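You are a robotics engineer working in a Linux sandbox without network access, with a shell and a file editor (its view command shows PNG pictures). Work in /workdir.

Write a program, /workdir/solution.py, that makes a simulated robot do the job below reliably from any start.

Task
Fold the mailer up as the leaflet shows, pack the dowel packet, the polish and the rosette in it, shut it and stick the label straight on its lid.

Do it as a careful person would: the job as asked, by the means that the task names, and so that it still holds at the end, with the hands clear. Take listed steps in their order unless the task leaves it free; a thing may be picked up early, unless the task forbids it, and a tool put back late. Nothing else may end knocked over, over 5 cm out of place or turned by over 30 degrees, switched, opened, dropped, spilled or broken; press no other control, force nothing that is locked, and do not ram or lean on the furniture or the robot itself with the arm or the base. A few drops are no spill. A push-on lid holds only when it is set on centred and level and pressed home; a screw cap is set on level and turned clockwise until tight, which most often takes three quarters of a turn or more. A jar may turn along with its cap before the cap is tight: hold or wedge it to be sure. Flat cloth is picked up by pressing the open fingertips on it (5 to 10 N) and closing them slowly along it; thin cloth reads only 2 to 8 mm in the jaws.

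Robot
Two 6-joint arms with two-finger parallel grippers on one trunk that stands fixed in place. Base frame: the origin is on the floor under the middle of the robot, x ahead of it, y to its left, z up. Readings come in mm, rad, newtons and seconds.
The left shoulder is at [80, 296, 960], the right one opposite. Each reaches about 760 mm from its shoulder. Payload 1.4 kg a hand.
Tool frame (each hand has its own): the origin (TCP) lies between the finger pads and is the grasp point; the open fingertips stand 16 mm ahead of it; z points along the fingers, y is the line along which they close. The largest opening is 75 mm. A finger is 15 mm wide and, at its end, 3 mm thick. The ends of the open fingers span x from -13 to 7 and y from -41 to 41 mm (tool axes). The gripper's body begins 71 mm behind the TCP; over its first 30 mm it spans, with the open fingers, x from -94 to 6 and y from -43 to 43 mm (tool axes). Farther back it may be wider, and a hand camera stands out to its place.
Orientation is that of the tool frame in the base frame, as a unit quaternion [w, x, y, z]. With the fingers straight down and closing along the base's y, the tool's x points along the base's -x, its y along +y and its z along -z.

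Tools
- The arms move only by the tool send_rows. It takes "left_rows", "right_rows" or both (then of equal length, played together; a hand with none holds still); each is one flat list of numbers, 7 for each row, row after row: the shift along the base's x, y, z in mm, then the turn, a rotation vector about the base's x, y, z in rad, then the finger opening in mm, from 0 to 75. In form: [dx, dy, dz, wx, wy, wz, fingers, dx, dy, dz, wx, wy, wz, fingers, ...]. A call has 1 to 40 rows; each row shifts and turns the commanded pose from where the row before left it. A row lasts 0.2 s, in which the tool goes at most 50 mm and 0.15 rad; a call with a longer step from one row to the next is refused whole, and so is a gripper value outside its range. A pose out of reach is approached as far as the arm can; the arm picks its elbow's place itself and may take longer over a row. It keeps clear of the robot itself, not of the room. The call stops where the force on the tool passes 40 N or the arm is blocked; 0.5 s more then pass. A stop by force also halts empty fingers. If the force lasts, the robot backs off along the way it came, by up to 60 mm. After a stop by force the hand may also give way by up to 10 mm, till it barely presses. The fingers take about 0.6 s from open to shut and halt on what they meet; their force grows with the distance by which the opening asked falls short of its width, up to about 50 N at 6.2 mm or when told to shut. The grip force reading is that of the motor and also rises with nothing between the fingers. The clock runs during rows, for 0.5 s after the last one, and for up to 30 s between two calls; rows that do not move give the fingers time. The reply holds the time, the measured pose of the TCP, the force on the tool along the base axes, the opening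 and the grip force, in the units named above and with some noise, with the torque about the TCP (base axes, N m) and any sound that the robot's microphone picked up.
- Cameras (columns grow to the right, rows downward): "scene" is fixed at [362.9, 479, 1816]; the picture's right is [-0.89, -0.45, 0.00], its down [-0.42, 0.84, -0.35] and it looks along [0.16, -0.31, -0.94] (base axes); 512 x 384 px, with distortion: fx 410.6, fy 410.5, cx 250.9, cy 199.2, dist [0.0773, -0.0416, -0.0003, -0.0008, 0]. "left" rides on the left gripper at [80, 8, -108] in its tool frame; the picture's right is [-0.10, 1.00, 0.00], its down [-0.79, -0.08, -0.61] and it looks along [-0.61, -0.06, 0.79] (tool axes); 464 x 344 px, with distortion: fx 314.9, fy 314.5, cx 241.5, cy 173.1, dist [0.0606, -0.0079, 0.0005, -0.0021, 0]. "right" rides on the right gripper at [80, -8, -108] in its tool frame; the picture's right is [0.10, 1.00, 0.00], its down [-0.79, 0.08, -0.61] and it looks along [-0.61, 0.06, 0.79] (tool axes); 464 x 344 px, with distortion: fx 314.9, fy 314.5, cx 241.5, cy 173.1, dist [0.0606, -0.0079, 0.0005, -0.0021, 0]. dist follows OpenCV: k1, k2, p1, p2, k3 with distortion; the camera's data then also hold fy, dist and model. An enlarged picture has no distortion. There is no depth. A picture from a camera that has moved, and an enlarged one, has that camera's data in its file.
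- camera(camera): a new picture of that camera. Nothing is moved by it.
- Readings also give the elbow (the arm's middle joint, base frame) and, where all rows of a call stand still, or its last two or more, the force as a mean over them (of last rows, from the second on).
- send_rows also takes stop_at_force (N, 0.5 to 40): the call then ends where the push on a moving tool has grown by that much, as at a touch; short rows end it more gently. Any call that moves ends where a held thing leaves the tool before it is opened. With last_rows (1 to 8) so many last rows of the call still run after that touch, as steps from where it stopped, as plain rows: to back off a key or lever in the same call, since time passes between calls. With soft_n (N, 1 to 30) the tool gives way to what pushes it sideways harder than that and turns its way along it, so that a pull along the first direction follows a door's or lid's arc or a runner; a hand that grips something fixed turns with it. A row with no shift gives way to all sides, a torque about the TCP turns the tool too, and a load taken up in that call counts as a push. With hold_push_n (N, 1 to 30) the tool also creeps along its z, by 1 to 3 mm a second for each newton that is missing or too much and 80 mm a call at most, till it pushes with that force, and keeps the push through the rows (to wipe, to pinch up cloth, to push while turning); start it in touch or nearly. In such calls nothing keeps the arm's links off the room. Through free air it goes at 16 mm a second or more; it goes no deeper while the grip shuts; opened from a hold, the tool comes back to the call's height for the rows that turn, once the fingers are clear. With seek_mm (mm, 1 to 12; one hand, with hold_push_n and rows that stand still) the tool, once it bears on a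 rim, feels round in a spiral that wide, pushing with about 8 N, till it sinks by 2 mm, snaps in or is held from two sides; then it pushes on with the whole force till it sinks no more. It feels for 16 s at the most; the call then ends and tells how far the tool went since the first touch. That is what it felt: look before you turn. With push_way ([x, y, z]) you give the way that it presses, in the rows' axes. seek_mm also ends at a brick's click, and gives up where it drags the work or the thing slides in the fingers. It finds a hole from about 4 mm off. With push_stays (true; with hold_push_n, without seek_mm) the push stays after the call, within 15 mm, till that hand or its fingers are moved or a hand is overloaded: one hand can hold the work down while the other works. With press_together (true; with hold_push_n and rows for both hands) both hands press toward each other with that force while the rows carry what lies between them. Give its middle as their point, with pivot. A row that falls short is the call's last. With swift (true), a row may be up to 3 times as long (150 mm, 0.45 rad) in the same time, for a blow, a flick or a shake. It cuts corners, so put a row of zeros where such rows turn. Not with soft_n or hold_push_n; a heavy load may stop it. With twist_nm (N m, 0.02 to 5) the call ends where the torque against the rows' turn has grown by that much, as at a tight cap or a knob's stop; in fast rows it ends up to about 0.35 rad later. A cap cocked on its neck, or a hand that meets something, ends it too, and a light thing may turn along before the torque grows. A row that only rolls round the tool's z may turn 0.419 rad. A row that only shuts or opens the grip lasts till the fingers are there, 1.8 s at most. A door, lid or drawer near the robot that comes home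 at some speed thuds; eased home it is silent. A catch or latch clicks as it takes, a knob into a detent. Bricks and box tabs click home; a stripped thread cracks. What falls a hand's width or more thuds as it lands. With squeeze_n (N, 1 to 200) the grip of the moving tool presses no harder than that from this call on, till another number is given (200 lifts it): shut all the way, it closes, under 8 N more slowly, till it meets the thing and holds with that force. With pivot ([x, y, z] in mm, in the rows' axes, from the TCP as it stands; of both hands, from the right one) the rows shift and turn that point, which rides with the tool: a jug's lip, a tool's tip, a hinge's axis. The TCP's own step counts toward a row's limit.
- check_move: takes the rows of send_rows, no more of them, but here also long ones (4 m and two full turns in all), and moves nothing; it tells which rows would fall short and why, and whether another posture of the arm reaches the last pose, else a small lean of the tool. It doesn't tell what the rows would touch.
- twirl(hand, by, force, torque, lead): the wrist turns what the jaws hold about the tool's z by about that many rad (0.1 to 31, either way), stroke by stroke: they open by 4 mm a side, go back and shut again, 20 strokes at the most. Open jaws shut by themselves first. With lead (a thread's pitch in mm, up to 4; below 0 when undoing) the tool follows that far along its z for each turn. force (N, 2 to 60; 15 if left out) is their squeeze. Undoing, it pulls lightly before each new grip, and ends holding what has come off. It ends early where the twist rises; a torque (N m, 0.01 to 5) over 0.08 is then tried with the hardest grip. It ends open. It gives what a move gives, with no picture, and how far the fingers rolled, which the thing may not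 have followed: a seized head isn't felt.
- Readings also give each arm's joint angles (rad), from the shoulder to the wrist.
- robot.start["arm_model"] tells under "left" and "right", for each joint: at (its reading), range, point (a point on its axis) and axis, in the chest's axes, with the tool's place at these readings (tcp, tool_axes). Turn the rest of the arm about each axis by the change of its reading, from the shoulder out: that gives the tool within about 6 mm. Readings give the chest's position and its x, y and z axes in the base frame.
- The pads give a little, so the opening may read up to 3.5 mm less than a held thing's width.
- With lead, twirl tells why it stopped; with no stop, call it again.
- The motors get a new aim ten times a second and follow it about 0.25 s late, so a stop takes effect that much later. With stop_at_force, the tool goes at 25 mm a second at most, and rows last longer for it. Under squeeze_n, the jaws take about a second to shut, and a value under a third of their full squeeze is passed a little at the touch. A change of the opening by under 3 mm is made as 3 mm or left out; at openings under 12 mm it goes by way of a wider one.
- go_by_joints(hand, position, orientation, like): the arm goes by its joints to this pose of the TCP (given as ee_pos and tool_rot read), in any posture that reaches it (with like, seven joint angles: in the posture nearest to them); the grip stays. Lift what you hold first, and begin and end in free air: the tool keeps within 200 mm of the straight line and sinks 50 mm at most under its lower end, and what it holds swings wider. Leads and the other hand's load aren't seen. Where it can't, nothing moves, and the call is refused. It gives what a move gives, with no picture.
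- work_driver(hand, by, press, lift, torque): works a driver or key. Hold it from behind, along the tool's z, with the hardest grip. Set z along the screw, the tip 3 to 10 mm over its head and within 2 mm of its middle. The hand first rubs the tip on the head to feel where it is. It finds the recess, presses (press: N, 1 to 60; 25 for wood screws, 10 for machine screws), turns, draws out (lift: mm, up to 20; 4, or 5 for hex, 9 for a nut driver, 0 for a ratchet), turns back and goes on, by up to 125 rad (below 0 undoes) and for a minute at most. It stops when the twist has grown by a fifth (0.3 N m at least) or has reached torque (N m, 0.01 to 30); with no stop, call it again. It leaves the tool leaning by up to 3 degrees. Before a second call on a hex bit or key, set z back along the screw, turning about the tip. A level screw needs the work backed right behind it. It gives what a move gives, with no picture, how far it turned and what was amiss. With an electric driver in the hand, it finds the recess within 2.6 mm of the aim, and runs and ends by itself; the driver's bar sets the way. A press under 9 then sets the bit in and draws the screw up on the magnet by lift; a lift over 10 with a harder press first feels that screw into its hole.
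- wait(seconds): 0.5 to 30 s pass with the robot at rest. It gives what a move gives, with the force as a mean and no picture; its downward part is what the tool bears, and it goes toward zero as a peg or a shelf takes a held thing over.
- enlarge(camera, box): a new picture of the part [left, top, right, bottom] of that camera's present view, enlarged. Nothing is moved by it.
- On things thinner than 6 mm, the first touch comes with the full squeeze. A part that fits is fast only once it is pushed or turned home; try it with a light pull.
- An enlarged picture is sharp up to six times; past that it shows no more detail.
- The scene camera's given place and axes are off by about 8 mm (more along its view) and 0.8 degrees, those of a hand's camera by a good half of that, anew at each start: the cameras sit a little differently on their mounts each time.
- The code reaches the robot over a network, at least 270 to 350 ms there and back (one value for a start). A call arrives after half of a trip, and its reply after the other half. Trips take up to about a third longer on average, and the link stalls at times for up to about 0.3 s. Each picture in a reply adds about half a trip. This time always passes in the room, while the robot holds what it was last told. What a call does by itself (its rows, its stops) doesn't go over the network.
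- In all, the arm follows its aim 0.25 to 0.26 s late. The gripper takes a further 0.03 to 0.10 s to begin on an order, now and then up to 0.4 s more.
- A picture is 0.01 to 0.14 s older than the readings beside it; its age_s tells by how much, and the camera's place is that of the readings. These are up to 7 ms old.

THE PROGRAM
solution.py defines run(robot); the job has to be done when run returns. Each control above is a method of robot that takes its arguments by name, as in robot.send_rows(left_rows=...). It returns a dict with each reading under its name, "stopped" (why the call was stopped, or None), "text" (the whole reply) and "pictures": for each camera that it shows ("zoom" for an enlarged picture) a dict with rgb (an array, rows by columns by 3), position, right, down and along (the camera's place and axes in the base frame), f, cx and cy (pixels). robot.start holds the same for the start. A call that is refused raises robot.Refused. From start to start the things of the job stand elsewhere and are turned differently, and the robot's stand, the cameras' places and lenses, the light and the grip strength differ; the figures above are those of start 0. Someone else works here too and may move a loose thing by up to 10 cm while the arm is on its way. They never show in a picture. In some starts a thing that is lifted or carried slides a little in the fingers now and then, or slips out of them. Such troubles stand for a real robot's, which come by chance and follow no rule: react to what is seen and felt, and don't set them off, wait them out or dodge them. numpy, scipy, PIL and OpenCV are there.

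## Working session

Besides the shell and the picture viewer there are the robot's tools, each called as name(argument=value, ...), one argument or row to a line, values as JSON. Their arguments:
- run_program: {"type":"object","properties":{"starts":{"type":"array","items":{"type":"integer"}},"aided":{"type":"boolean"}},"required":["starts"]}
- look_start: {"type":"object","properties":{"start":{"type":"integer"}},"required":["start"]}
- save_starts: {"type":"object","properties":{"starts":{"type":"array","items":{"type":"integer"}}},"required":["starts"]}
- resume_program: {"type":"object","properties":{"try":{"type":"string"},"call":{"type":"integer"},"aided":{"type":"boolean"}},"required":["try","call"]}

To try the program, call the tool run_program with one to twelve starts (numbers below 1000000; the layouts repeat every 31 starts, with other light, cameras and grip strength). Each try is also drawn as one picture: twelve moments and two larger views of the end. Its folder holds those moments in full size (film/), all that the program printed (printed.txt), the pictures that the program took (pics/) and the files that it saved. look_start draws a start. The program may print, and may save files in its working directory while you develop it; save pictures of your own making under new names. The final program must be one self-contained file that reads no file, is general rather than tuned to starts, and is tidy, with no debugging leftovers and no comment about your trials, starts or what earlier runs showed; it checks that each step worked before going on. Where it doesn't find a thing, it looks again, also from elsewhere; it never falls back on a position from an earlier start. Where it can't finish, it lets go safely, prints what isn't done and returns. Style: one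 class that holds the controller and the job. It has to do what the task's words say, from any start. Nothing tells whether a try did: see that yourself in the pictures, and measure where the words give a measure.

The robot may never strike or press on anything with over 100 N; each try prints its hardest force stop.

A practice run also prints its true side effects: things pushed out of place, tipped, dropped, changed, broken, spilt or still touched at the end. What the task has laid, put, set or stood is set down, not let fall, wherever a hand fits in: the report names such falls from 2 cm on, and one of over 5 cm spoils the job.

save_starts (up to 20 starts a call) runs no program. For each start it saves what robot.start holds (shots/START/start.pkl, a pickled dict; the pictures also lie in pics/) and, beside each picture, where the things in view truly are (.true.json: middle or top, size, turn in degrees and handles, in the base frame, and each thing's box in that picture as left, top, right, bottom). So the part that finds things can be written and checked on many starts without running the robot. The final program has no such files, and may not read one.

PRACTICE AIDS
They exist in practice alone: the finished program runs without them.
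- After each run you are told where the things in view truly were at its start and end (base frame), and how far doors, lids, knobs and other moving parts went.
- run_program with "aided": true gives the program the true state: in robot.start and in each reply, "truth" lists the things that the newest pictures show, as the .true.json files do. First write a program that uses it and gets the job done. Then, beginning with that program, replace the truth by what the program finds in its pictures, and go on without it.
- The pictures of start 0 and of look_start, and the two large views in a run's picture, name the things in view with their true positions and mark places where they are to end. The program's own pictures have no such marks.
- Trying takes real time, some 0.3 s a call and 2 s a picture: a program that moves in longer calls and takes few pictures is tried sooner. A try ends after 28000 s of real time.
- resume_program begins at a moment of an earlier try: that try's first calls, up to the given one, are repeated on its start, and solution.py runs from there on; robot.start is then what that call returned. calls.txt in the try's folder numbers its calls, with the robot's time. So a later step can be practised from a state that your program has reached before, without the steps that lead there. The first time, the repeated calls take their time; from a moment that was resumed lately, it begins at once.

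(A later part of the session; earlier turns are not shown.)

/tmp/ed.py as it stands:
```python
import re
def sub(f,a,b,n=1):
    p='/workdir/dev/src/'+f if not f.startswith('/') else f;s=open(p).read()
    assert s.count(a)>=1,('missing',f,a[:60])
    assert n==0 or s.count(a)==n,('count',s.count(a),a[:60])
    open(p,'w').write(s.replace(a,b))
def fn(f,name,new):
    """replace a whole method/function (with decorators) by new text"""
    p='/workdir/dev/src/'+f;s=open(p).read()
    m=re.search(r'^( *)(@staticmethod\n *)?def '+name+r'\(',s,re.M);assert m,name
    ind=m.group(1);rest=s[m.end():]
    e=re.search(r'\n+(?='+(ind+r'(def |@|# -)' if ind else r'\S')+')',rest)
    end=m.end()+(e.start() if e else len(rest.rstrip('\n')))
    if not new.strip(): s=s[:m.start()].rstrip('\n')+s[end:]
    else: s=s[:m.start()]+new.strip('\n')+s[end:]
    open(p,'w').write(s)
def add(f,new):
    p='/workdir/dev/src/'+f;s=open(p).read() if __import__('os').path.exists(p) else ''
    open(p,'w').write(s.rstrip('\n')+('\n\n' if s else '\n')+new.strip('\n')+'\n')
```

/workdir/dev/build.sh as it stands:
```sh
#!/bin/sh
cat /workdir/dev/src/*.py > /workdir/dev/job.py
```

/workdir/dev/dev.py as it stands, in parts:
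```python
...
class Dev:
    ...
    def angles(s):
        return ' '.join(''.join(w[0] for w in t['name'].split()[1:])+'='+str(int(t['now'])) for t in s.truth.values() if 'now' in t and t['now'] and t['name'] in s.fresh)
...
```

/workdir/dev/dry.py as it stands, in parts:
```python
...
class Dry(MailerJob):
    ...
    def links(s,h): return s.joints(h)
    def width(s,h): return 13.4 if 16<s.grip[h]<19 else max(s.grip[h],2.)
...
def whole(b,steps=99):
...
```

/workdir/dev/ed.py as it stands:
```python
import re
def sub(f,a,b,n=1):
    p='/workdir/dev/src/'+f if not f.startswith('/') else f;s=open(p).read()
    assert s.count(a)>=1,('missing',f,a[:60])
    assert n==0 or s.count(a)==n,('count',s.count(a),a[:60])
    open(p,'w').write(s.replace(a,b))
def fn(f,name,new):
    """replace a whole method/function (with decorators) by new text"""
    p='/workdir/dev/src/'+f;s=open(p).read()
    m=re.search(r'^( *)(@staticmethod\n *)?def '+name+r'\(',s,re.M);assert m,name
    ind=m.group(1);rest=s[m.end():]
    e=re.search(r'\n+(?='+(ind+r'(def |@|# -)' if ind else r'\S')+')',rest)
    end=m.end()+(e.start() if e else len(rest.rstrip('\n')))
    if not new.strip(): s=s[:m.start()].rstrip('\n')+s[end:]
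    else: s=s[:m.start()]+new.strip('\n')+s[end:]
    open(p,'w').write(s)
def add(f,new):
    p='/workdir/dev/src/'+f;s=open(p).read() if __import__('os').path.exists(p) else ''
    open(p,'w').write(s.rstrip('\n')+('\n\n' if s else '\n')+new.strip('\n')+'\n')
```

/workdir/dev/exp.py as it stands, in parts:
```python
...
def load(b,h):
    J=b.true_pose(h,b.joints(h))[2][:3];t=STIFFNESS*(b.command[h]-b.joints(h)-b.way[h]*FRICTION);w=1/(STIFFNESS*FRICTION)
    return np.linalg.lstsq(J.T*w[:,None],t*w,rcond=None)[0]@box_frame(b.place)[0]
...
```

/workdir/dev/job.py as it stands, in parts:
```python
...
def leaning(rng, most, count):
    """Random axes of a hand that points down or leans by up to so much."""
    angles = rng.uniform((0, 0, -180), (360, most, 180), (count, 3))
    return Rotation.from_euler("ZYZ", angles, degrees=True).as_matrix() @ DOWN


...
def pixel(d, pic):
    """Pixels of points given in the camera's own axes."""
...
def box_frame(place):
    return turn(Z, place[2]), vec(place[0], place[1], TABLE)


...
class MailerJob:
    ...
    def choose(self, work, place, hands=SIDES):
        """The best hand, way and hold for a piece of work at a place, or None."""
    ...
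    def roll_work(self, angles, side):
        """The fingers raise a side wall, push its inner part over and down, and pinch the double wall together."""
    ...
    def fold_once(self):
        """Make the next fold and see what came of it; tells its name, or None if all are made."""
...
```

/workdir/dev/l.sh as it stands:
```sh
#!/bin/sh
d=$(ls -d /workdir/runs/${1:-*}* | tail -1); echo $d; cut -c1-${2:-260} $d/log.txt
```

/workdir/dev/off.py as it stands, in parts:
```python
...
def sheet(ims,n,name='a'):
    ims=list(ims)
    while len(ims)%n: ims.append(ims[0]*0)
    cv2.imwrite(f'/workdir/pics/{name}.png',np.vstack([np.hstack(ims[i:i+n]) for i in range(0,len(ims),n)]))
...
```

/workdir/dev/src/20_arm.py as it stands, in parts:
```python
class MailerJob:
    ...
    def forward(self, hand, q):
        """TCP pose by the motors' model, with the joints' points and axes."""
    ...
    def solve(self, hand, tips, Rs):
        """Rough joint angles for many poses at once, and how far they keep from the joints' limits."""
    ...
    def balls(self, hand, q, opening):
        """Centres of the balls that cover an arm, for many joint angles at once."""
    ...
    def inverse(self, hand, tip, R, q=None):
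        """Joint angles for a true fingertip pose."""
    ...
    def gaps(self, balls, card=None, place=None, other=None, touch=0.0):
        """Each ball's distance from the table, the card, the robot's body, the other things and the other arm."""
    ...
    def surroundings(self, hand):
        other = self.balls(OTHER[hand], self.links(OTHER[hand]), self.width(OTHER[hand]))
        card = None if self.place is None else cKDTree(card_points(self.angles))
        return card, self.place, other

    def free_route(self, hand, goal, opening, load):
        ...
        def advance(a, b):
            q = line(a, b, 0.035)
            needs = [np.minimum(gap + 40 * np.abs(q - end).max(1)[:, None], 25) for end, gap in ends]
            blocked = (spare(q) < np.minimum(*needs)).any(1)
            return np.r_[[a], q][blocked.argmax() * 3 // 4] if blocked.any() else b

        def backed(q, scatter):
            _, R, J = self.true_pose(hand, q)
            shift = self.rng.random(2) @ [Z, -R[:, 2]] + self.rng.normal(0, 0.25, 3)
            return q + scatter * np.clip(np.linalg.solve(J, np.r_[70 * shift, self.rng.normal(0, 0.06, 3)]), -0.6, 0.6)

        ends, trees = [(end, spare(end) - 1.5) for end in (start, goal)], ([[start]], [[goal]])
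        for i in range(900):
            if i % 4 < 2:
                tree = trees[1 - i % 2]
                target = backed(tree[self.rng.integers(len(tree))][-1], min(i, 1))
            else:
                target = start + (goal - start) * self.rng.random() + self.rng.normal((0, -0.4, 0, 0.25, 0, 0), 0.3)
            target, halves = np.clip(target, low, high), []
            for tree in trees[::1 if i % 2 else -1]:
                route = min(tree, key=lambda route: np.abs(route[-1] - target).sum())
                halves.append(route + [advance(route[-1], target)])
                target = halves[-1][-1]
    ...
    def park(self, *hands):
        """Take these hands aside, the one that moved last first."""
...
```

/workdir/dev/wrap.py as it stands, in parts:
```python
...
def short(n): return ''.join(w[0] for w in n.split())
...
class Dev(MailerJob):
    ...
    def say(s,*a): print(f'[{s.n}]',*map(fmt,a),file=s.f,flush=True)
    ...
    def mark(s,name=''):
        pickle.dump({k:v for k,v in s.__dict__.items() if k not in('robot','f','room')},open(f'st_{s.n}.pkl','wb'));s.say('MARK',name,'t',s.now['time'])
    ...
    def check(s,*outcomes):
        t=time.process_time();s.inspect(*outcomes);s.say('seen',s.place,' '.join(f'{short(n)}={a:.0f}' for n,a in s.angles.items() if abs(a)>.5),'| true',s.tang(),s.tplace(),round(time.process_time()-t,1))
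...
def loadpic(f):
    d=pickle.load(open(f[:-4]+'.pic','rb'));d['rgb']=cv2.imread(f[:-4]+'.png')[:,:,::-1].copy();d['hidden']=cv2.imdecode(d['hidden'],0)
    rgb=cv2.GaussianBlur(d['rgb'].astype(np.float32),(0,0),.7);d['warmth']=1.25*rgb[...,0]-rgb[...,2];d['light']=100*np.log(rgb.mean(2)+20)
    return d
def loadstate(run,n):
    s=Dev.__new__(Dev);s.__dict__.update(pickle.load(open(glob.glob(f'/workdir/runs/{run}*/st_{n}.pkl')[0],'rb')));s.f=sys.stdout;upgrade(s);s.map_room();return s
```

```bash
cd /workdir/dev; cat > /tmp/d2.py <<'EOF'
import sys; sys.path.insert(0,'/workdir/dev')
from dry import *
b=Dry(loadstate('051',504),quiet=False)
b.angles.update({'back wall':85,'front wall':85,'left outer wall':12,**{f'{s} {e} ear':92 for s in SIDES for e in('front','back')}})
b.park(*SIDES)
w=b.roll_work(b.angles,'left');p=b.choose(w,b.place);h='right'
q=b.inverse(h,*b.at(**p['hold'][1])[:2]);print(q.round(2),b.chain[h]['range'].T.round(2),b.aim[h].round(2))
B=b.balls(h,q,0);g=b.gaps(B,*b.surroundings(h));M,o=box_frame(b.place)
for k in np.argsort(g)[:10]: print(k,g[k].round(1),((B[k]-o)@M).round())
EOF
python3 /tmp/d2.py
```

```text
[ 0.94  0.43  2.13 -0.03  1.97  0.95] [[-2.58 -1.54  0.03 -1.54  0.03 -2.06]
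 [ 3.02  2.06  3.05  1.54  3.11  2.06]] [-1.13  0.16  1.64  1.24  1.6   0.02]
2 20.6 [ 63. -26.  62.]
6 22.0 [ 69. -36.  80.]
3 22.2 [ 59. -27.  62.]
0 22.3 [ 59. -20.  52.]
7 22.7 [ 59. -37.  81.]
39 23.0 [  80. -159.  101.]
1 24.3 [ 57. -21.  52.]
20 25.3 [ 85.   0. 157.]
21 26.5 [ 61.  -2. 161.]
4 26.9 [ 63. -18.  71.]
```

```bash
cd /workdir/dev; cat > /tmp/d2.py <<'EOF'
import sys; sys.path.insert(0,'/workdir/dev')
from dry import *
b=Dry(loadstate('051',504),quiet=True)
b.angles.update({'back wall':78})
fr=b.free_route
def f(h,q,o,l):
    try: return fr(h,q,o,l)
    except Failure:
        print(q.round(2),b.aim[h].round(2),b.away,b.aim['left'].round(2));M,o_=box_frame(b.place)
        for qq in (q,b.aim[h]):
            B=b.balls(h,qq,o);g=b.gaps(B,*b.surroundings(h))
            for k in np.argsort(g)[:5]: print(k,g[k].round(1),((B[k]-o_)@M).round())
        raise
b.free_route=f
whole(b,12)
EOF
python3 /tmp/d2.py
```

```text
  titlbe:l 8  titlfe:l 14  titrbe:r 5  titrfe:r 14  stbwu:l 12  stfwu:r 11  ltlow:l 7[ 0.94  0.43  2.13 -0.03  1.97  0.95] [-1.13  0.16  1.64  1.24  1.6   0.02] [] [-1.1   0.21  1.6   1.37  1.58  0.11]
2 20.6 [ 63. -26.  62.]
6 22.0 [ 69. -36.  80.]
3 22.2 [ 59. -27.  62.]
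0 22.3 [ 59. -20.  52.]
7 22.7 [ 59. -37.  81.]
47 85.7 [ 428. -247.  376.]
0 109.0 [ 626. -135.  227.]
1 109.2 [ 625. -134.  227.]
2 119.9 [ 627. -136.  239.]
3 120.3 [ 625. -132.  239.]
 FAIL the right arm finds no free way ['fold_once', 'carry_out', 'carry_out', 'hold_down', 'go', 'travel', 'f', 'free_route']  | 472s cpu 24
```

```bash
cd /workdir/dev; cat > /tmp/e1.py <<'EOF'
from ed import *
sub('20_arm.py','''.max(1)[:, None], 25) for end, gap in ends]''','''.max(1)[:, None], margin) for end, gap in ends]''')
sub('20_arm.py','''        for i in range(900):
''','''        for i in range(900):
            margin = np.interp(i, (100, 500), (25, 11))
''')
EOF
PYTHONPATH=. python3 /tmp/e1.py; sh build.sh; python3 /tmp/d1.py 2>&1 | cut -c1-220 | tail -8
```

```text
      route 3 0.01 2.13 1.6
      route 3 0.66 3.1 2.07
  rtlow:l 5      route 3 0.03 2.05 1.72
      route 3 0.15 2.04 1.72
  ltrow:r 9      route 3 0.04 1.84 1.73
      route 3 0.07 3.17 2.36
      route 3 0.06 1.98 1.73
  rtrow:r -1 @1[443, 109, -111]  | 752s cpu 31
```

```bash
cd /workdir; cat > solution.py <<'EOF'
import sys; sys.path.insert(0,'/workdir/dev')
from exp import *
def run(robot):
    b=Dev(robot,('051',504));b.watching=0
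    try:
        b.check()
        for _ in range(10):
            b.watching=b.angles['left outer wall']>4
            if 'roll' in b.fold_once(): break
    except Exception: b.say(traceback.format_exc());b.mark('fail')
EOF
```

```text
(no output)
```

resume_program(
  try="051_start20",
  call=504,
  aided=true,
)

```text
start 20: the program ran to its end; ended at 1744 s after 137 calls; force stops 0; side effects: sp mailer left side is still touched; picture: runs/053_start20/film.png
truly, at the start (base frame, mm): mailer middle [453.0, 93.0, 741.0], turned -108.0 degrees; dowel packet middle [427.0, -198.0, 750.0], turned 113.0 degrees; mailer inside top [456.0, 92.0, 743.0], turned -108.0 degrees; polish middle [323.0, -365.0, 749.0], turned -75.0 degrees; rosette middle [418.0, -281.0, 749.0], turned 3.0 degrees; label middle [587.0, -159.0, 815.0], turned -59.0 degrees; mailer right front ear middle [346.0, 10.0, 741.0], turned to -0.0 degrees (shut 90.0, open 0.0); mailer front wall middle [378.0, 117.0, 741.0], turned to 0.0 degrees (shut 90.0, open 0.0); mailer right outer wall middle [416.0, -21.0, 741.0], turned to -0.0 degrees (shut 90.0, open 0.0); mailer right wall top middle [407.0, -49.0, 741.0], turned to -0.0 degrees (shut 90.0, open 0.0); mailer right inner wall middle [398.0, -77.0, 741.0], turned to 0.0 degrees (shut 90.0, open 0.0); mailer left front ear middle [413.0, 224.0, 741.0], turned to -0.0 degrees (shut 90.0, open 0.0); mailer right back ear middle [492.0, -37.0, 741.0], turned to 0.0 degrees (shut 90.0, open 0.0); mailer back wall middle [527.0, 70.0, 741.0], turned to -0.0 degrees (shut 90.0, open 0.0); mailer left outer wall middle [489.0, 208.0, 741.0], turned to -0.0 degrees (shut 90.0, open 0.0); label feeder middle [624.0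, -137.0, 777.0], turned -59.0 degrees
truly, at the end (base frame, mm): mailer middle [388.0, 61.0, 742.0], turned -99.0 degrees; dowel packet middle [427.0, -198.0, 750.0], turned 113.0 degrees; mailer inside top [392.0, 60.0, 743.0], turned -99.0 degrees; polish middle [323.0, -365.0, 749.0], turned -75.0 degrees; rosette middle [418.0, -281.0, 749.0], turned 3.0 degrees; label middle [587.0, -159.0, 815.0], turned -59.0 degrees; mailer left outer wall middle [406.0, 179.0, 741.0], turned to -0.0 degrees (shut 90.0, open 0.0); mailer left wall top middle [411.0, 209.0, 741.0], turned to 0.3 degrees (shut 90.0, open 0.0); mailer left back ear middle [431.0, 145.0, 767.0], turned to 88.7 degrees (shut 90.0, open 0.0); mailer left front ear middle [361.0, 155.0, 773.0], turned to 92.5 degrees (shut 90.0, open 0.0); mailer left inner wall middle [415.0, 237.0, 742.0], turned to 0.1 degrees (shut 90.0, open 0.0); mailer left lid wing middle [447.0, 154.0, 844.0], turned to 0.6 degrees (shut 90.0, open 0.0); mailer front wall middle [327.0, 70.0, 766.0], turned to 66.9 degrees (shut 90.0, open 0.0); mailer back wall middle [439.0, 53.0, 768.0], turned to 88.4 degrees (shut 90.0, open 0.0); mailer tuck flap middle [420.0, 56.0, 915.0], turned to 1.1 degrees (shut 90.0, open 0.0); mailer lid middle [432.0, 54.0, 844.0], turned to 11.0 degrees (shut 90.0, open 0.0)
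truly, parts that move: mailer right front ear turns from 90 (shut) to 0 (open) degrees: -0 at the start, -0.9 to 166.2 on the way, 94.2 at the end; mailer front wall turns from 90 (shut) to 0 (open) degrees: 0 at the start, 0 to 94.7 on the way, 66.9 at the end; mailer right outer wall turns from 90 (shut) to 0 (open) degrees: -0 at the start, -0 to 0.1 on the way, -0 at the end; mailer right wall top turns from 90 (shut) to 0 (open) degrees: -0 at the start, -0 to -0 on the way, -0 at the end; mailer right inner wall turns from 90 (shut) to 0 (open) degrees: 0 at the start, -0.2 to 0.1 on the way, 0.1 at the end; mailer left front ear turns from 90 (shut) to 0 (open) degrees: -0 at the start, -0.9 to 162.7 on the way, 92.5 at the end; mailer right back ear turns from 90 (shut) to 0 (open) degrees: 0 at the start, -13.3 to 164.8 on the way, 93.3 at the end; mailer back wall turns from 90 (shut) to 0 (open) degrees: -0 at the start, -0 to 91.7 on the way, 88.4 at the end
```

```bash
cd /workdir; sh dev/l.sh | cut -c1-220 | grep -v 'plan \[.*extra' | grep -v MARK.done
```

```text
/workdir/runs/053_start20
[506] match 1 90.6 442.3 []
[506] seen [382.1, 63.9, -96.4] fw=83 bw=79 l=13 lfe=-1 lbe=-12 rbe=-12 | true liw=0 (([386.0, 65.0, 743.0], -96.0), ([382.0, 66.0, 741.0], -96.0)) 0.5
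[506] fold turn in the left back ear 6.6
[506] plan left (3.833333333333333, 30, (15, 35), 90) 6.6 [30.4, -6.9, 7.2] [-0.1, 0.6, -0.8] [-1.0, -0.1, 0.0] 62.0 10.0
[509] refine right [-0.1, -1.6, -0.7] 72.3 128
[512] hold r tipM [31.6, -10.3, 2.1] err [1.1, -3.5, -5.1] rerr 1.2 F [-0.2, 0.8, 8.9] g 62.3
[514] refine left [-1.7, -1.0, -0.6] 79.9 82
[530] peek rfe=0 fw=82 row=0 lfe=0 rbe=-13 bw=67 lwt=0 lbe=157 l=11 | in ([386.0, 65.0, 743.0], -96.0)
[536] match 1 92.0 481.2 []
[536] seen [382.1, 63.9, -96.4] fw=82 bw=69 l=13 lfe=-1 lbe=91 rbe=-12 | true liw=0 (([386.0, 65.0, 743.0], -96.0), ([382.0, 66.0, 741.0], -96.0)) 1.0
[536] MARK turn in the left back ear t 1429.1
[536] fold turn in the left front ear 13.8
[536] plan left (0.3333333333333333, 55, (0, 0), 180) 13.8 [38.4, -2.9, 4.5] [-0.2, 0.0, -1.0] [-0.0, -1.0, 0.0] 36.0 10.0
[539] refine right [2.2, 0.4, 0.7] 62.0 83
[541] hold r tipM [40.0, -3.3, 1.9] err [1.5, -0.4, -2.6] rerr 0.6 F [-2.3, -0.3, 12.2] g 36.3
[543] refine left [-0.4, 2.5, 0.4] 93.6 128
[556] peek rfe=0 fw=66 row=0 lfe=162 rbe=-13 bw=68 lwt=0 lbe=88 | in ([392.0, 60.0, 743.0], -99.0)
[562] match 1 91.7 490.8 []
[562] seen [387.3, 58.7, -99.5] fw=66 bw=69 l=13 lfe=94 lbe=91 rbe=-12 | true  (([392.0, 60.0, 743.0], -99.0), ([388.0, 61.0, 741.0], -99.0)) 0.9
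[562] MARK turn in the left front ear t 1500.7
[562] fold turn in the right back ear 5.1
[562] plan right (3.033333333333333, 42, (15, 35), 90) 5.1 [-63.4, -2.7, 3.9] [-0.1, 0.0, -1.0] [0.3, 1.0, 0.0] 36.0 10.0
[565] refine left [-1.4, 1.3, 1.2] 88.5 96
[567] hold l tipM [-61.7, -4.9, 3.4] err [1.7, -2.2, -0.5] rerr 0.6 F [0.4, -0.3, 13.3] g 36.0
[569] refine right [-0.8, 0.0, 0.1] 81.0 86
[582] peek fw=66 row=0 lfe=92 rbe=164 bw=62 lwt=0 lbe=88 | in ([392.0, 60.0, 743.0], -99.0)
[587] match 1 92.9 488.6 []
[587] seen [387.3, 58.7, -99.6] fw=66 bw=68 l=12 lfe=94 lbe=91 rbe=95 | true  (([392.0, 60.0, 743.0], -99.0), ([388.0, 61.0, 741.0], -99.0)) 0.9
[587] MARK turn in the right back ear t 1573.1
[587] fold turn in the right front ear 13.6
[587] plan right (1.3333333333333333, 55, (0, 0), 315) 13.6 [-44.9, -3.4, 3.2] [0.0, 0.0, -1.0] [-0.1, 1.0, 0.0] 62.0 10.0
[590] refine left [-2.3, 0.2, 1.0] 109.8 131
[592] hold l tipM [-43.2, -5.1, 3.3] err [1.7, -1.7, 0.1] rerr 0.7 F [1.4, -0.9, 14.3] g 62.0
[594] refine right [0.9, -0.1, 1.6] 88.0 103
[607] peek rfe=166 fw=66 row=0 lfe=92 rbe=93 bw=67 lwt=0 lbe=88 | in ([392.0, 60.0, 743.0], -99.0)
[613] match 1 92.1 490.1 []
[613] seen [387.5, 58.8, -99.6] fw=67 bw=68 l=12 lfe=94 rfe=97 lbe=91 rbe=95 | true  (([392.0, 60.0, 743.0], -99.0), ([388.0, 61.0, 741.0], -99.0)) 0.9
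[613] MARK turn in the right front ear t 1648.9
[613] fold set the back wall upright 11.9
[613] plan left (0.0, 'left', -10, 50, -1) 11.9 [177.0, -7.4, 3.1] [-0.0, -0.0, -1.0] [-0.4, 0.9, 0.0] 62.0 10.0
[615] refine right [-1.7, 0.4, 0.2] 50.0 55
[617] hold r tipM [179.8, -11.6, 0.9] err [2.8, -4.2, -2.3] rerr 1.2 F [0.4, -0.6, 11.7] g 62.0
[620] refine left [-0.9, -0.4, -2.5] 115.5 156
[629] peek rfe=94 riw=0 lfe=92 rbe=93 lbe=88 lw=0 l=11 | in ([392.0, 60.0, 743.0], -99.0)
[635] match 1 90.0 387.3 []
[635] seen [387.5, 58.8, -99.6] fw=67 bw=88 l=15 lfe=94 rfe=97 lbe=91 rbe=95 | true  (([392.0, 60.0, 743.0], -99.0), ([388.0, 61.0, 742.0], -99.0)) 0.9
[635] MARK set the back wall upright t 1716.5
[635] fold set the front wall upright 10.9
[635] plan right (0.0, 30, (45, 45), 0, -1) 10.9 [-120.3, -8.4, 6.6] [0.5, -0.2, -0.9] [-0.4, -0.9, 0.0] 62.0 14.2
[637] refine left [-0.7, 3.1, 0.5] 105.4 134
[639] hold l tipM [-124.1, -9.4, 4.1] err [-3.8, -1.1, -2.4] rerr 0.8 F [-0.4, 1.2, 16.9] g 61.4
[641] TEXT right hand out of reach, approached as far as the arm can: row 15 (row 15: the arm would meet the other arm; short by 8.0 mm and 0.035 rad)
[641] Traceback (most recent call last):
  File "solution.py", line 9, in run
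    if 'roll' in b.fold_once(): break
                 ~~~~~~~~~~~^^
  File "/workdir/dev/job.py", line 1778, in fold_once
    self.carry_out(plan, action)
    ~~~~~~~~~~~~~~^^^^^^^^^^^^^^
  File "/workdir/dev/job.py", line 1660, in carry_out
    self.go(hand, *self.at(**plan["way"][0])[:3])
    ~~~~~~~^^^^^^^^^^^^^^^^^^^^^^^^^^^^^^^^^^^^^^
  File "/workdir/dev/job.py", line 735, in go
    self.travel(hand, self.inverse(hand, tip, R), opening, load)
    ~~~~~~~~~~~^^^^^^^^^^^^^^^^^^^^^^^^^^^^^^^^^^^^^^^^^^^^^^^^^
  File "/workdir/dev/job.py", line 731, in travel
    raise Failure(f"the {hand} arm met something on its way")
job.Failure: the right arm met something on its way

[641] MARK fail t 1743.8
```

```bash
cd /workdir/dev; cat > /tmp/d2.py <<'EOF'
import sys; sys.path.insert(0,'/workdir/dev')
from dry import *
b=loadstate('053',641)
print(b.now['text'][:1500])
for raw in (0,1):
    if raw:
        for h in SIDES: b.fix[h]=b.fix[h]*0
    B={h:b.balls(h,b.command[h] if raw else b.links(h),b.width(h)) for h in SIDES}
    D=cdist(B['left'],B['right'])-RADII-RADII[:,None]
    for k in np.argsort(D.ravel())[:4]:
        i,j=divmod(k,len(RADII));nm=lambda k:HAND[k].tolist() if k<len(HAND) else ARM[k-len(HAND)]
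        print(raw,D[i,j].round(1),nm(i),nm(j),B['left'][i].round(),B['right'][j].round())
EOF
python3 /tmp/d2.py; tail -3 ../runs/053*/calls.txt | cut -c1-300
```

```text
time: 1743.8
left_ee_pos: [405.2, 191.7, 758.4]
left_tool_rot: [-0.25, -0.51, 0.816, -0.105]
left_wrist_force: [2.6, -0.2, 16.9]
left_moment: [0.07, 0.06, -0.16]
left_gripper_width: 61.4
left_grip_force: 0.0
left_joint angles: [0.007, 0.983, 0.0, 1.511, 0.983, 1.127, 1.051]
left_elbow: [300.1, 298.1, 1106.9]
right_ee_pos: [259.1, 130.4, 875.3]
right_tool_rot: [0.282, -0.564, 0.758, -0.166]
right_wrist_force: [0.9, -3.3, -0.8]
right_moment: [0.0, 0.01, 0.0]
right_gripper_width: 0.0
right_grip_force: 46.0
right_joint angles: [1.346, 0.796, 0.0, 1.241, 0.853, 2.196, -0.016]
right_elbow: [107.1, -96.9, 1144.8]
right hand out of reach, approached as far as the arm can: row 15 (row 15: the arm would meet the other arm; short by 8.0 mm and 0.035 rad)
right joints allow a turn about the tool's z of: [2.094, 0.0]
chest position: [-0.1, -0.2, 960.1]
chest axes: [[1.0, 0.0, 0.0002], [0.0, 1.0, 0.0001], [-0.0002, -0.0001, 1.0]]
stops so far: 1
0 57.8 (0, 0.6, 45) (2, 0.5, 40) [ 206.  293. 1050.] [ 189.  152. 1041.]
0 60.9 (0, 0.6, 45) [-44.0, 0.0, -182.0, 0.0, 38.0] [ 206.  293. 1050.] [ 192.  157. 1005.]
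0 62.6 (0, 0.6, 45) (1, 1.0, 42) [ 206.  293. 1050.] [ 187.  147. 1077.]
0 77.8 (0, 0.6, 45) [-44.0, 0.0, -140.0, 0.0, 36.0] [ 206.  293. 1050.] [217. 156. 972.]
1 62.4 (0, 0.6, 45) [-78.0, -14.0, -101.0, 0.0, 17.0] [ 218.  298. 1037.] [233. 195. 969.]
1 64.5 (0, 0.6, 45) [-78.0, 14.0, -101.0, 0.0, 17.0] [ 218.  298. 1037.] [212. 204. 953.]
1 64.5 (0, 0.6, 45) [-44.0, 0.0, -182.0, 0.0, 38.0] [ 218.  298. 1037.] [ 166.  162. 1016.]
1 65.4 (0, 0.6, 45) [-44.0, 0.0, -140.0, 0.0, 36.0] [ 218.  298. 1037.] [192. 165. 983.]
639 1731.1 s send_rows
640 1740.0 s send_rows
641 1743.8 s send_rows
```

```bash
cd /workdir; cat > solution.py <<'EOF'
import sys; sys.path.insert(0,'/workdir/dev')
from exp import *
def run(robot):
    b=Dev(robot);b.edge=900
    b.park(*SIDES)
    for h in SIDES: b.fix[h]=b.fix[h]*0
    rng=np.random.default_rng(3);data=[]
    def rand(h,c):
        while True:
            R=leaning(rng,65,50);q,sl=b.solve(h,c+rng.uniform(-1,1,(50,3))*[90,110,60],R)
            k=np.flatnonzero(sl>.15)
            k=[i for i in k if b.gaps(b.balls(h,q[i],30.)).min()>20]
            if k: return q[k[0]]
    def rows(h,qs):
        p0,R0=b.forward(h,b.command[h])[:2];out=[]
        for q in qs:
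            p1,R1=b.forward(h,q)[:2];out+=[*(p1-p0),*log(R1@R0.T),30];p0,R0=p1,R1
        return [float(v) for v in out]
    while len(data)<260:
        A=['left','right'][len(data)%2];B=OTHER[A];c=vec(rng.uniform(300,500),rng.uniform(-50,250),830)
        qa,qb=rand(A,c),rand(B,c)
        u=np.linspace(0,1,120)[:,None];path=b.command[B]+(qb-b.command[B])*u
        Ba=b.balls(A,qa,30.);Bb=b.balls(B,path,np.full(120,30.))
        g=((cdist(Bb.reshape(-1,3),Ba)-RADII).min(1).reshape(120,-1)-RADII).min(1)
        if g.min()>25 or g[0]<120: continue
        i0=np.argmax(g<110);i1=np.argmax(g<0) if g.min()<0 else 119
        pa=[b.command[A]+(qa-b.command[A])*t for t in np.linspace(0,1,11)[1:]]
        pb=[path[0]]*10+[path[0]+(path[i0]-path[0])*t for t in np.linspace(0,1,7)[1:]]+[path[i0]+(path[i1]-path[i0])*t for t in np.linspace(0,1,25)[1:]]
        pa+=[qa]*30
        try: t=robot.check_move(**{A+'_rows':rows(A,pa),B+'_rows':rows(B,pb)})['text']
        except robot.Refused as e: t='REFUSED '+str(e)
        data.append((A,np.array(pa),np.array(pb),t));b.say(len(data),A,t[:400].replace('\n',' | '))
    pickle.dump(data,open('guard.pkl','wb'));b.mark()
EOF
```

```text
(no output)
```

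run_program(
  starts=[0],
  aided=true,
)

```text
start 0: the program ran to its end; ended at 112 s after 262 calls; force stops 0; side effects: none; picture: runs/054_start0/film.png
truly, at the start (base frame, mm): mailer middle [441.0, 272.0, 741.0], turned -89.0 degrees; dowel packet middle [528.0, -150.0, 750.0], turned -178.0 degrees; mailer inside top [445.0, 272.0, 743.0], turned -89.0 degrees; polish middle [403.0, -51.0, 749.0], turned 80.0 degrees; rosette middle [433.0, -177.0, 749.0], turned 154.0 degrees; label middle [571.0, 46.0, 815.0], turned -120.0 degrees; mailer front wall middle [364.0, 270.0, 741.0], turned to 0.0 degrees (shut 90.0, open 0.0); mailer right front ear middle [367.0, 158.0, 741.0], turned to -0.0 degrees (shut 90.0, open 0.0); mailer left front ear middle [363.0, 383.0, 741.0], turned to -0.0 degrees (shut 90.0, open 0.0); mailer right outer wall middle [443.0, 152.0, 741.0], turned to -0.0 degrees (shut 90.0, open 0.0); mailer right wall top middle [444.0, 122.0, 741.0], turned to 0.0 degrees (shut 90.0, open 0.0); mailer left outer wall middle [440.0, 392.0, 741.0], turned to -0.0 degrees (shut 90.0, open 0.0); mailer right inner wall middle [444.0, 93.0, 741.0], turned to 0.0 degrees (shut 90.0, open 0.0); mailer back wall middle [520.0, 273.0, 741.0], turned to -0.0 degrees (shut 90.0, open 0.0); mailer left wall top middle [439.0, 421.0, 741.0], turned to -0.0 degrees (shut 90.0, open 0.0); mailer right back ear middle [520.0, 161.0, 741.0], turned to 0.0 degrees (shut 90.0, open 0.0)
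truly, at the end (base frame, mm): mailer middle [441.0, 272.0, 741.0], turned -89.0 degrees; dowel packet middle [528.0, -150.0, 750.0], turned -178.0 degrees; mailer inside top [445.0, 272.0, 743.0], turned -89.0 degrees; polish middle [403.0, -51.0, 749.0], turned 80.0 degrees; rosette middle [433.0, -177.0, 749.0], turned 154.0 degrees; label middle [571.0, 46.0, 815.0], turned -120.0 degrees; mailer left front ear middle [363.0, 383.0, 741.0], turned to -0.0 degrees (shut 90.0, open 0.0); mailer left inner wall middle [439.0, 450.0, 741.0], turned to 0.0 degrees (shut 90.0, open 0.0); mailer left wall top middle [439.0, 421.0, 741.0], turned to -0.0 degrees (shut 90.0, open 0.0); mailer left outer wall middle [440.0, 392.0, 741.0], turned to -0.0 degrees (shut 90.0, open 0.0); mailer front wall middle [364.0, 270.0, 741.0], turned to 0.0 degrees (shut 90.0, open 0.0); mailer left back ear middle [516.0, 385.0, 741.0], turned to 0.0 degrees (shut 90.0, open 0.0); hinge packet middle [555.0, 685.0, 749.0], turned -98.0 degrees
truly, parts that move: mailer front wall turns from 90 (shut) to 0 (open) degrees: 0 at the start, 0 to 0 on the way, 0 at the end; mailer right front ear turns from 90 (shut) to 0 (open) degrees: -0 at the start, -0 to -0 on the way, -0 at the end; mailer left front ear turns from 90 (shut) to 0 (open) degrees: -0 at the start, -0 to -0 on the way, -0 at the end; mailer right outer wall turns from 90 (shut) to 0 (open) degrees: -0 at the start, -0 to -0 on the way, -0 at the end; mailer right wall top turns from 90 (shut) to 0 (open) degrees: 0 at the start, 0 to 0 on the way, 0 at the end; mailer left outer wall turns from 90 (shut) to 0 (open) degrees: -0 at the start, -0 to -0 on the way, -0 at the end; mailer right inner wall turns from 90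 (shut) to 0 (open) degrees: 0 at the start, 0 to 0 on the way, 0 at the end; mailer back wall turns from 90 (shut) to 0 (open) degrees: -0 at the start, -0 to -0 on the way, -0 at the end
```

```bash
cd /workdir; sh dev/l.sh 054 380 | head -14; ls runs/054*
```

```text
/workdir/runs/054_start0
[2] 1 left every row is in reach
[2] 2 right every row is in reach
[2] 3 left every row is in reach
[2] 4 right every row is in reach
[2] 5 left every row is in reach
[2] 6 right every row is in reach
[2] 7 left right hand would fall short: row 32, 33, 34, 35, 36, 37, 38, 39, 40 (row 32: the arm would meet the other arm; short by 3.0 mm and 0.017 rad; another posture of the arm reaches the last pose)
[2] 8 right every row is in reach
[2] 9 left every row is in reach
[2] 10 right every row is in reach
[2] 11 left every row is in reach
[2] 12 right every row is in reach
[2] 13 left right hand would fall short: row 40 (row 40: the arm would meet the other arm; short by 9.0 mm and 0.035 rad; another posture of the arm reaches the last pose)
calls.txt
film
film.png
guard.pkl
log.txt
pics
printed.txt
solution.py
st_2.pkl
```

```bash
cd /workdir/dev; cat > /tmp/d2.py <<'EOF'
import sys,re; sys.path.insert(0,'/workdir/dev')
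from dry import *
b=loadstate('054',2);data=pickle.load(open('/workdir/runs/054_start0/guard.pkl','rb'))
nm=lambda k:HAND[k].astype(int).tolist() if k<len(HAND) else ARM[k-len(HAND)]
from collections import Counter
print(Counter((re.search(r'\(row \d+: ([^;]*)',d[3]) or [0,d[3][:30]])[1] for d in data))
for A,pa,pb,t in data:
    m=re.search(r'(\w+) hand would fall short.*?\(row (\d+): ([^;]*); short by ([\d.]+)',t)
    if not m: continue
    r=int(m[2])-1;B=OTHER[A]
    D=cdist(b.balls(A,pa[r],30.),b.balls(B,pb[r],30.))-RADII-RADII[:,None];i,j=divmod(D.argmin(),len(RADII))
    print(A[0],m[1][0],r,m[3][-12:],m[4],D.min().round(),nm(i),nm(j))
EOF
python3 /tmp/d2.py | head -90
```

```text
Counter({'every row is in reach': 176, 'the arm would meet the other arm': 84})
l r 31 he other arm 3.0 36.0 [-78, -40, -101, 0, 17] [-78, -14, -101, 0, 17]
l r 39 he other arm 9.0 -2.0 [-4, 5, -38, 1, 10] [-78, 12, -82, 1, 15]
l r 31 he other arm 8.0 33.0 [-9, -40, -101, 0, 17] [-78, 40, -101, 0, 17]
l r 34 he other arm 8.0 14.0 [-78, 40, -101, 0, 17] [-78, 12, -82, 1, 15]
l r 31 he other arm 8.0 35.0 [-78, 40, -101, 0, 17] [-78, 40, -101, 0, 17]
l r 34 he other arm 5.0 22.0 [-78, -40, -101, 0, 17] [-44, 0, -182, 0, 38]
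r l 32 he other arm 7.0 26.0 [-44, -40, -101, 0, 17] [-78, -40, -101, 0, 17]
l r 35 he other arm 6.0 17.0 [-78, 40, -101, 0, 17] [-78, -14, -101, 0, 17]
r l 38 he other arm 5.0 5.0 [-9, 40, -101, 0, 17] [-44, 0, -182, 0, 38]
l r 29 he other arm 7.0 37.0 [-78, -12, -82, -1, 15] [-78, 40, -101, 0, 17]
r l 30 he other arm 7.0 40.0 [-78, -40, -101, 0, 17] [-50, 9, -66, 1, 13]
l r 34 he other arm 5.0 28.0 [-44, 0, -182, 0, 38] [-9, 40, -101, 0, 17]
l r 25 he other arm 6.0 59.0 [-44, 0, -182, 0, 38] [-78, 40, -101, 0, 17]
l r 31 he other arm 5.0 33.0 (1, 1.0, 42) [-44, 0, -182, 0, 38]
l r 39 he other arm 7.0 -3.0 [35, 0, -133, 0, 13] [84, 0, -127, 0, 26]
r l 33 he other arm 8.0 25.0 [-78, -14, -101, 0, 17] [-9, -40, -101, 0, 17]
l r 23 he other arm 6.0 58.0 [-44, 0, -182, 0, 38] [84, 0, -127, 0, 26]
l r 33 he other arm 7.0 21.0 (2, 0.5, 40) [-78, 14, -101, 0, 17]
r l 37 he other arm 3.0 2.0 [-44, 0, -182, 0, 38] [-78, -40, -101, 0, 17]
r l 36 he other arm 8.0 5.0 [-78, -40, -101, 0, 17] [-50, -9, -66, -1, 13]
r l 37 he other arm 8.0 8.0 [84, 0, -127, 0, 26] [84, 0, -127, 0, 26]
l r 34 he other arm 5.0 11.0 [-13, -2, -20, -1, 7] [-78, -12, -82, -1, 15]
l r 37 he other arm 6.0 4.0 (1, 1.0, 42) (1, 1.0, 42)
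l r 36 he other arm 15.0 20.0 [84, 0, -127, 0, 26] [84, 0, -127, 0, 26]
r l 33 he other arm 8.0 24.0 (1, 1.0, 42) [-44, 0, -182, 0, 38]
l r 34 he other arm 10.0 33.0 (1, 1.0, 42) (1, 0.0, 52)
r l 34 he other arm 8.0 22.0 [-1, -2, -17, -1, 7] [-78, -40, -101, 0, 17]
l r 22 he other arm 4.0 50.0 [-78, 40, -101, 0, 17] [-44, 0, -182, 0, 38]
r l 37 he other arm 3.0 8.0 [-78, -40, -101, 0, 17] [-9, -40, -101, 0, 17]
r l 36 he other arm 7.0 10.0 [-78, 12, -82, 1, 15] [-44, 0, -182, 0, 38]
l r 34 he other arm 5.0 19.0 (1, 1.0, 42) (2, 0.5, 40)
r l 35 he other arm 8.0 12.0 [-78, -40, -101, 0, 17] [84, 0, -127, 0, 26]
l r 35 he other arm 8.0 18.0 (1, 1.0, 42) (1, 0.8, 38)
r l 37 he other arm 6.0 7.0 [-50, -9, -66, -1, 13] [-44, 0, -182, 0, 38]
r l 23 he other arm 5.0 69.0 (1, 1.0, 42) [-9, -40, -101, 0, 17]
l r 33 he other arm 5.0 27.0 [-9, -40, -101, 0, 17] [-78, -12, -82, -1, 15]
r l 39 he other arm 6.0 -3.0 [-78, 12, -82, 1, 15] [-9, -40, -101, 0, 17]
l r 36 he other arm 7.0 24.0 (1, 1.0, 42) (1, 0.2, 50)
r l 36 he other arm 3.0 10.0 (2, 0.5, 40) [-78, -40, -101, 0, 17]
r l 30 he other arm 9.0 31.0 [-78, -40, -101, 0, 17] [-78, -12, -82, -1, 15]
l r 29 he other arm 4.0 28.0 [-44, 0, -182, 0, 38] [-78, 40, -101, 0, 17]
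l r 38 he other arm 7.0 1.0 (2, 0.5, 40) [84, 0, -127, 0, 26]
r l 37 he other arm 4.0 8.0 [-44, -40, -101, 0, 17] [-9, -40, -101, 0, 17]
r l 38 he other arm 7.0 2.0 [0, 1, -5, 1, 6] [-78, -14, -101, 0, 17]
l r 34 he other arm 4.0 25.0 [-78, 14, -101, 0, 17] [-44, 0, -182, 0, 38]
r l 37 he other arm 8.0 6.0 [-78, -40, -101, 0, 17] [-10, -12, -80, -1, 15]
r l 33 he other arm 8.0 25.0 [-44, 0, -182, 0, 38] [84, 0, -127, 0, 26]
l r 30 he other arm 4.0 36.0 (1, 1.0, 42) [-78, 40, -101, 0, 17]
r l 32 he other arm 5.0 33.0 [-9, -40, -101, 0, 17] [84, 0, -127, 0, 26]
l r 31 he other arm 9.0 31.0 [-44, 0, -182, 0, 38] [-78, -40, -101, 0, 17]
r l 36 he other arm 6.0 9.0 [-78, 40, -101, 0, 17] [-78, -12, -82, -1, 15]
r l 39 he other arm 4.0 -2.0 [-78, -40, -101, 0, 17] [-44, 0, -182, 0, 38]
r l 38 he other arm 6.0 11.0 (1, 1.0, 42) [-78, -12, -82, -1, 15]
l r 31 he other arm 3.0 32.0 (1, 1.0, 42) (2, 0.5, 40)
r l 34 he other arm 5.0 22.0 [-7, 9, -60, 1, 13] [-78, -40, -101, 0, 17]
l r 35 he other arm 7.0 5.0 [-9, -40, -101, 0, 17] [0, 1, -5, 1, 6]
l r 38 he other arm 7.0 4.0 (1, 1.0, 42) (2, 0.5, 40)
r l 32 he other arm 9.0 24.0 [-44, 40, -101, 0, 17] [84, 0, -127, 0, 26]
l r 38 he other arm 4.0 4.0 [-78, -40, -101, 0, 17] [-9, 40, -101, 0, 17]
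l r 37 he other arm 6.0 4.0 [-1, -2, -17, -1, 7] [-1, 2, -17, 1, 7]
l r 32 he other arm 10.0 19.0 (1, 1.0, 42) [-78, -40, -101, 0, 17]
l r 36 he other arm 8.0 8.0 [-7, 9, -60, 1, 13] [-78, 40, -101, 0, 17]
l r 31 he other arm 9.0 37.0 [-9, -40, -101, 0, 17] [-78, 40, -101, 0, 17]
l r 32 he other arm 7.0 12.0 [-78, -40, -101, 0, 17] [-78, 40, -101, 0, 17]
r l 39 he other arm 7.0 -1.0 [-78, 12, -82, 1, 15] [-13, 2, -20, 1, 7]
l r 29 he other arm 5.0 49.0 (2, 0.5, 40) [-78, -40, -101, 0, 17]
r l 27 he other arm 8.0 49.0 [-44, 0, -182, 0, 38] [84, 0, -127, 0, 26]
r l 39 he other arm 5.0 -1.0 [-78, -12, -82, -1, 15] (2, 0.5, 40)
l r 38 he other arm 4.0 1.0 [-9, -40, -101, 0, 17] [-24, 5, -40, 1, 10]
l r 33 he other arm 9.0 35.0 [-9, -40, -101, 0, 17] [-9, 40, -101, 0, 17]
l r 32 he other arm 8.0 26.0 [-78, 40, -101, 0, 17] [-9, 40, -101, 0, 17]
l r 34 he other arm 8.0 19.0 [-78, -14, -101, 0, 17] [0, 1, -5, 1, 6]
r l 34 he other arm 3.0 16.0 [-9, 40, -101, 0, 17] [84, 0, -127, 0, 26]
l r 35 he other arm 8.0 12.0 [-44, 0, -182, 0, 38] [-9, 40, -101, 0, 17]
l r 39 he other arm 7.0 -2.0 (1, 1.0, 42) [84, 0, -127, 0, 26]
l r 32 he other arm 4.0 32.0 [-78, 40, -101, 0, 17] [84, 0, -127, 0, 26]
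r l 26 he other arm 3.0 57.0 (2, 0.5, 40) [-44, -40, -101, 0, 17]
l r 27 he other arm 5.0 54.0 (2, 0.5, 40) (1, 1.0, 42)
r l 36 he other arm 9.0 7.0 [-78, -40, -101, 0, 17] [84, 0, -127, 0, 26]
r l 31 he other arm 8.0 36.0 [-44, 0, -182, 0, 38] [84, 0, -127, 0, 26]
r l 32 he other arm 3.0 28.0 [-78, -12, -82, -1, 15] [-44, 0, -182, 0, 38]
r l 38 he other arm 3.0 4.0 [-44, 0, -182, 0, 38] [-78, -40, -101, 0, 17]
r l 27 he other arm 4.0 50.0 [-9, -40, -101, 0, 17] [-44, 0, -182, 0, 38]
r l 35 he other arm 3.0 19.0 [-44, -40, -101, 0, 17] [-9, -40, -101, 0, 17]
```

```bash
cd /workdir/dev; cat > /tmp/d2.py <<'EOF'
import sys,re; sys.path.insert(0,'/workdir/dev')
from dry import *
b=loadstate('053',641);ims=[]
for f in ['053_start20/p0529s','053_start20/p0530s','053_start20/p0556s','053_start20/p0582s','053_start20/p0629s','052_start20/p0544s','052_start20/p0603s']:
    if not os.path.exists(f'/workdir/runs/{f}.pic'): continue
    p=loadpic(f'/workdir/runs/{f}.pic');im=p['rgb'][:,:,::-1].copy();im=(255*(im/255.)**.6).astype(np.uint8);im=cv2.resize(im,None,fx=1.25,fy=1.25)
    for h in SIDES:
        d=(b.balls(h,p['poses'][h][3],p['poses'][h][2])-p['at'])@p['R']
        for pt,r in zip(d,RADII): cv2.circle(im,tuple((1.25*pixel(pt,p)).astype(int).tolist()),int(1.25*p['f']*r/pt[2]),(0,255,255),1)
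    ims.append(im)
sheet(ims,3)
EOF
python3 /tmp/d2.py; ls ../runs/053*/film | head -3; python3 -c "
import cv2,glob,numpy as np
f=sorted(glob.glob('/workdir/runs/053*/film/*'));print(f);print(cv2.imread(f[-1]).shape)"
```

```text
00_1338s.png
01_1338s.png
02_1409s.png
['/workdir/runs/053_start20/film/00_1338s.png', '/workdir/runs/053_start20/film/01_1338s.png', '/workdir/runs/053_start20/film/02_1409s.png', '/workdir/runs/053_start20/film/03_1409s.png', '/workdir/runs/053_start20/film/04_1486s.png', '/workdir/runs/053_start20/film/05_1486s.png', '/workdir/runs/053_start20/film/06_1573s.png', '/workdir/runs/053_start20/film/07_1573s.png', '/workdir/runs/053_start20/film/08_1660s.png', '/workdir/runs/053_start20/film/09_1660s.png', '/workdir/runs/053_start20/film/10_1744s.png', '/workdir/runs/053_start20/film/11_1744s.png']
(400, 640, 3)
```

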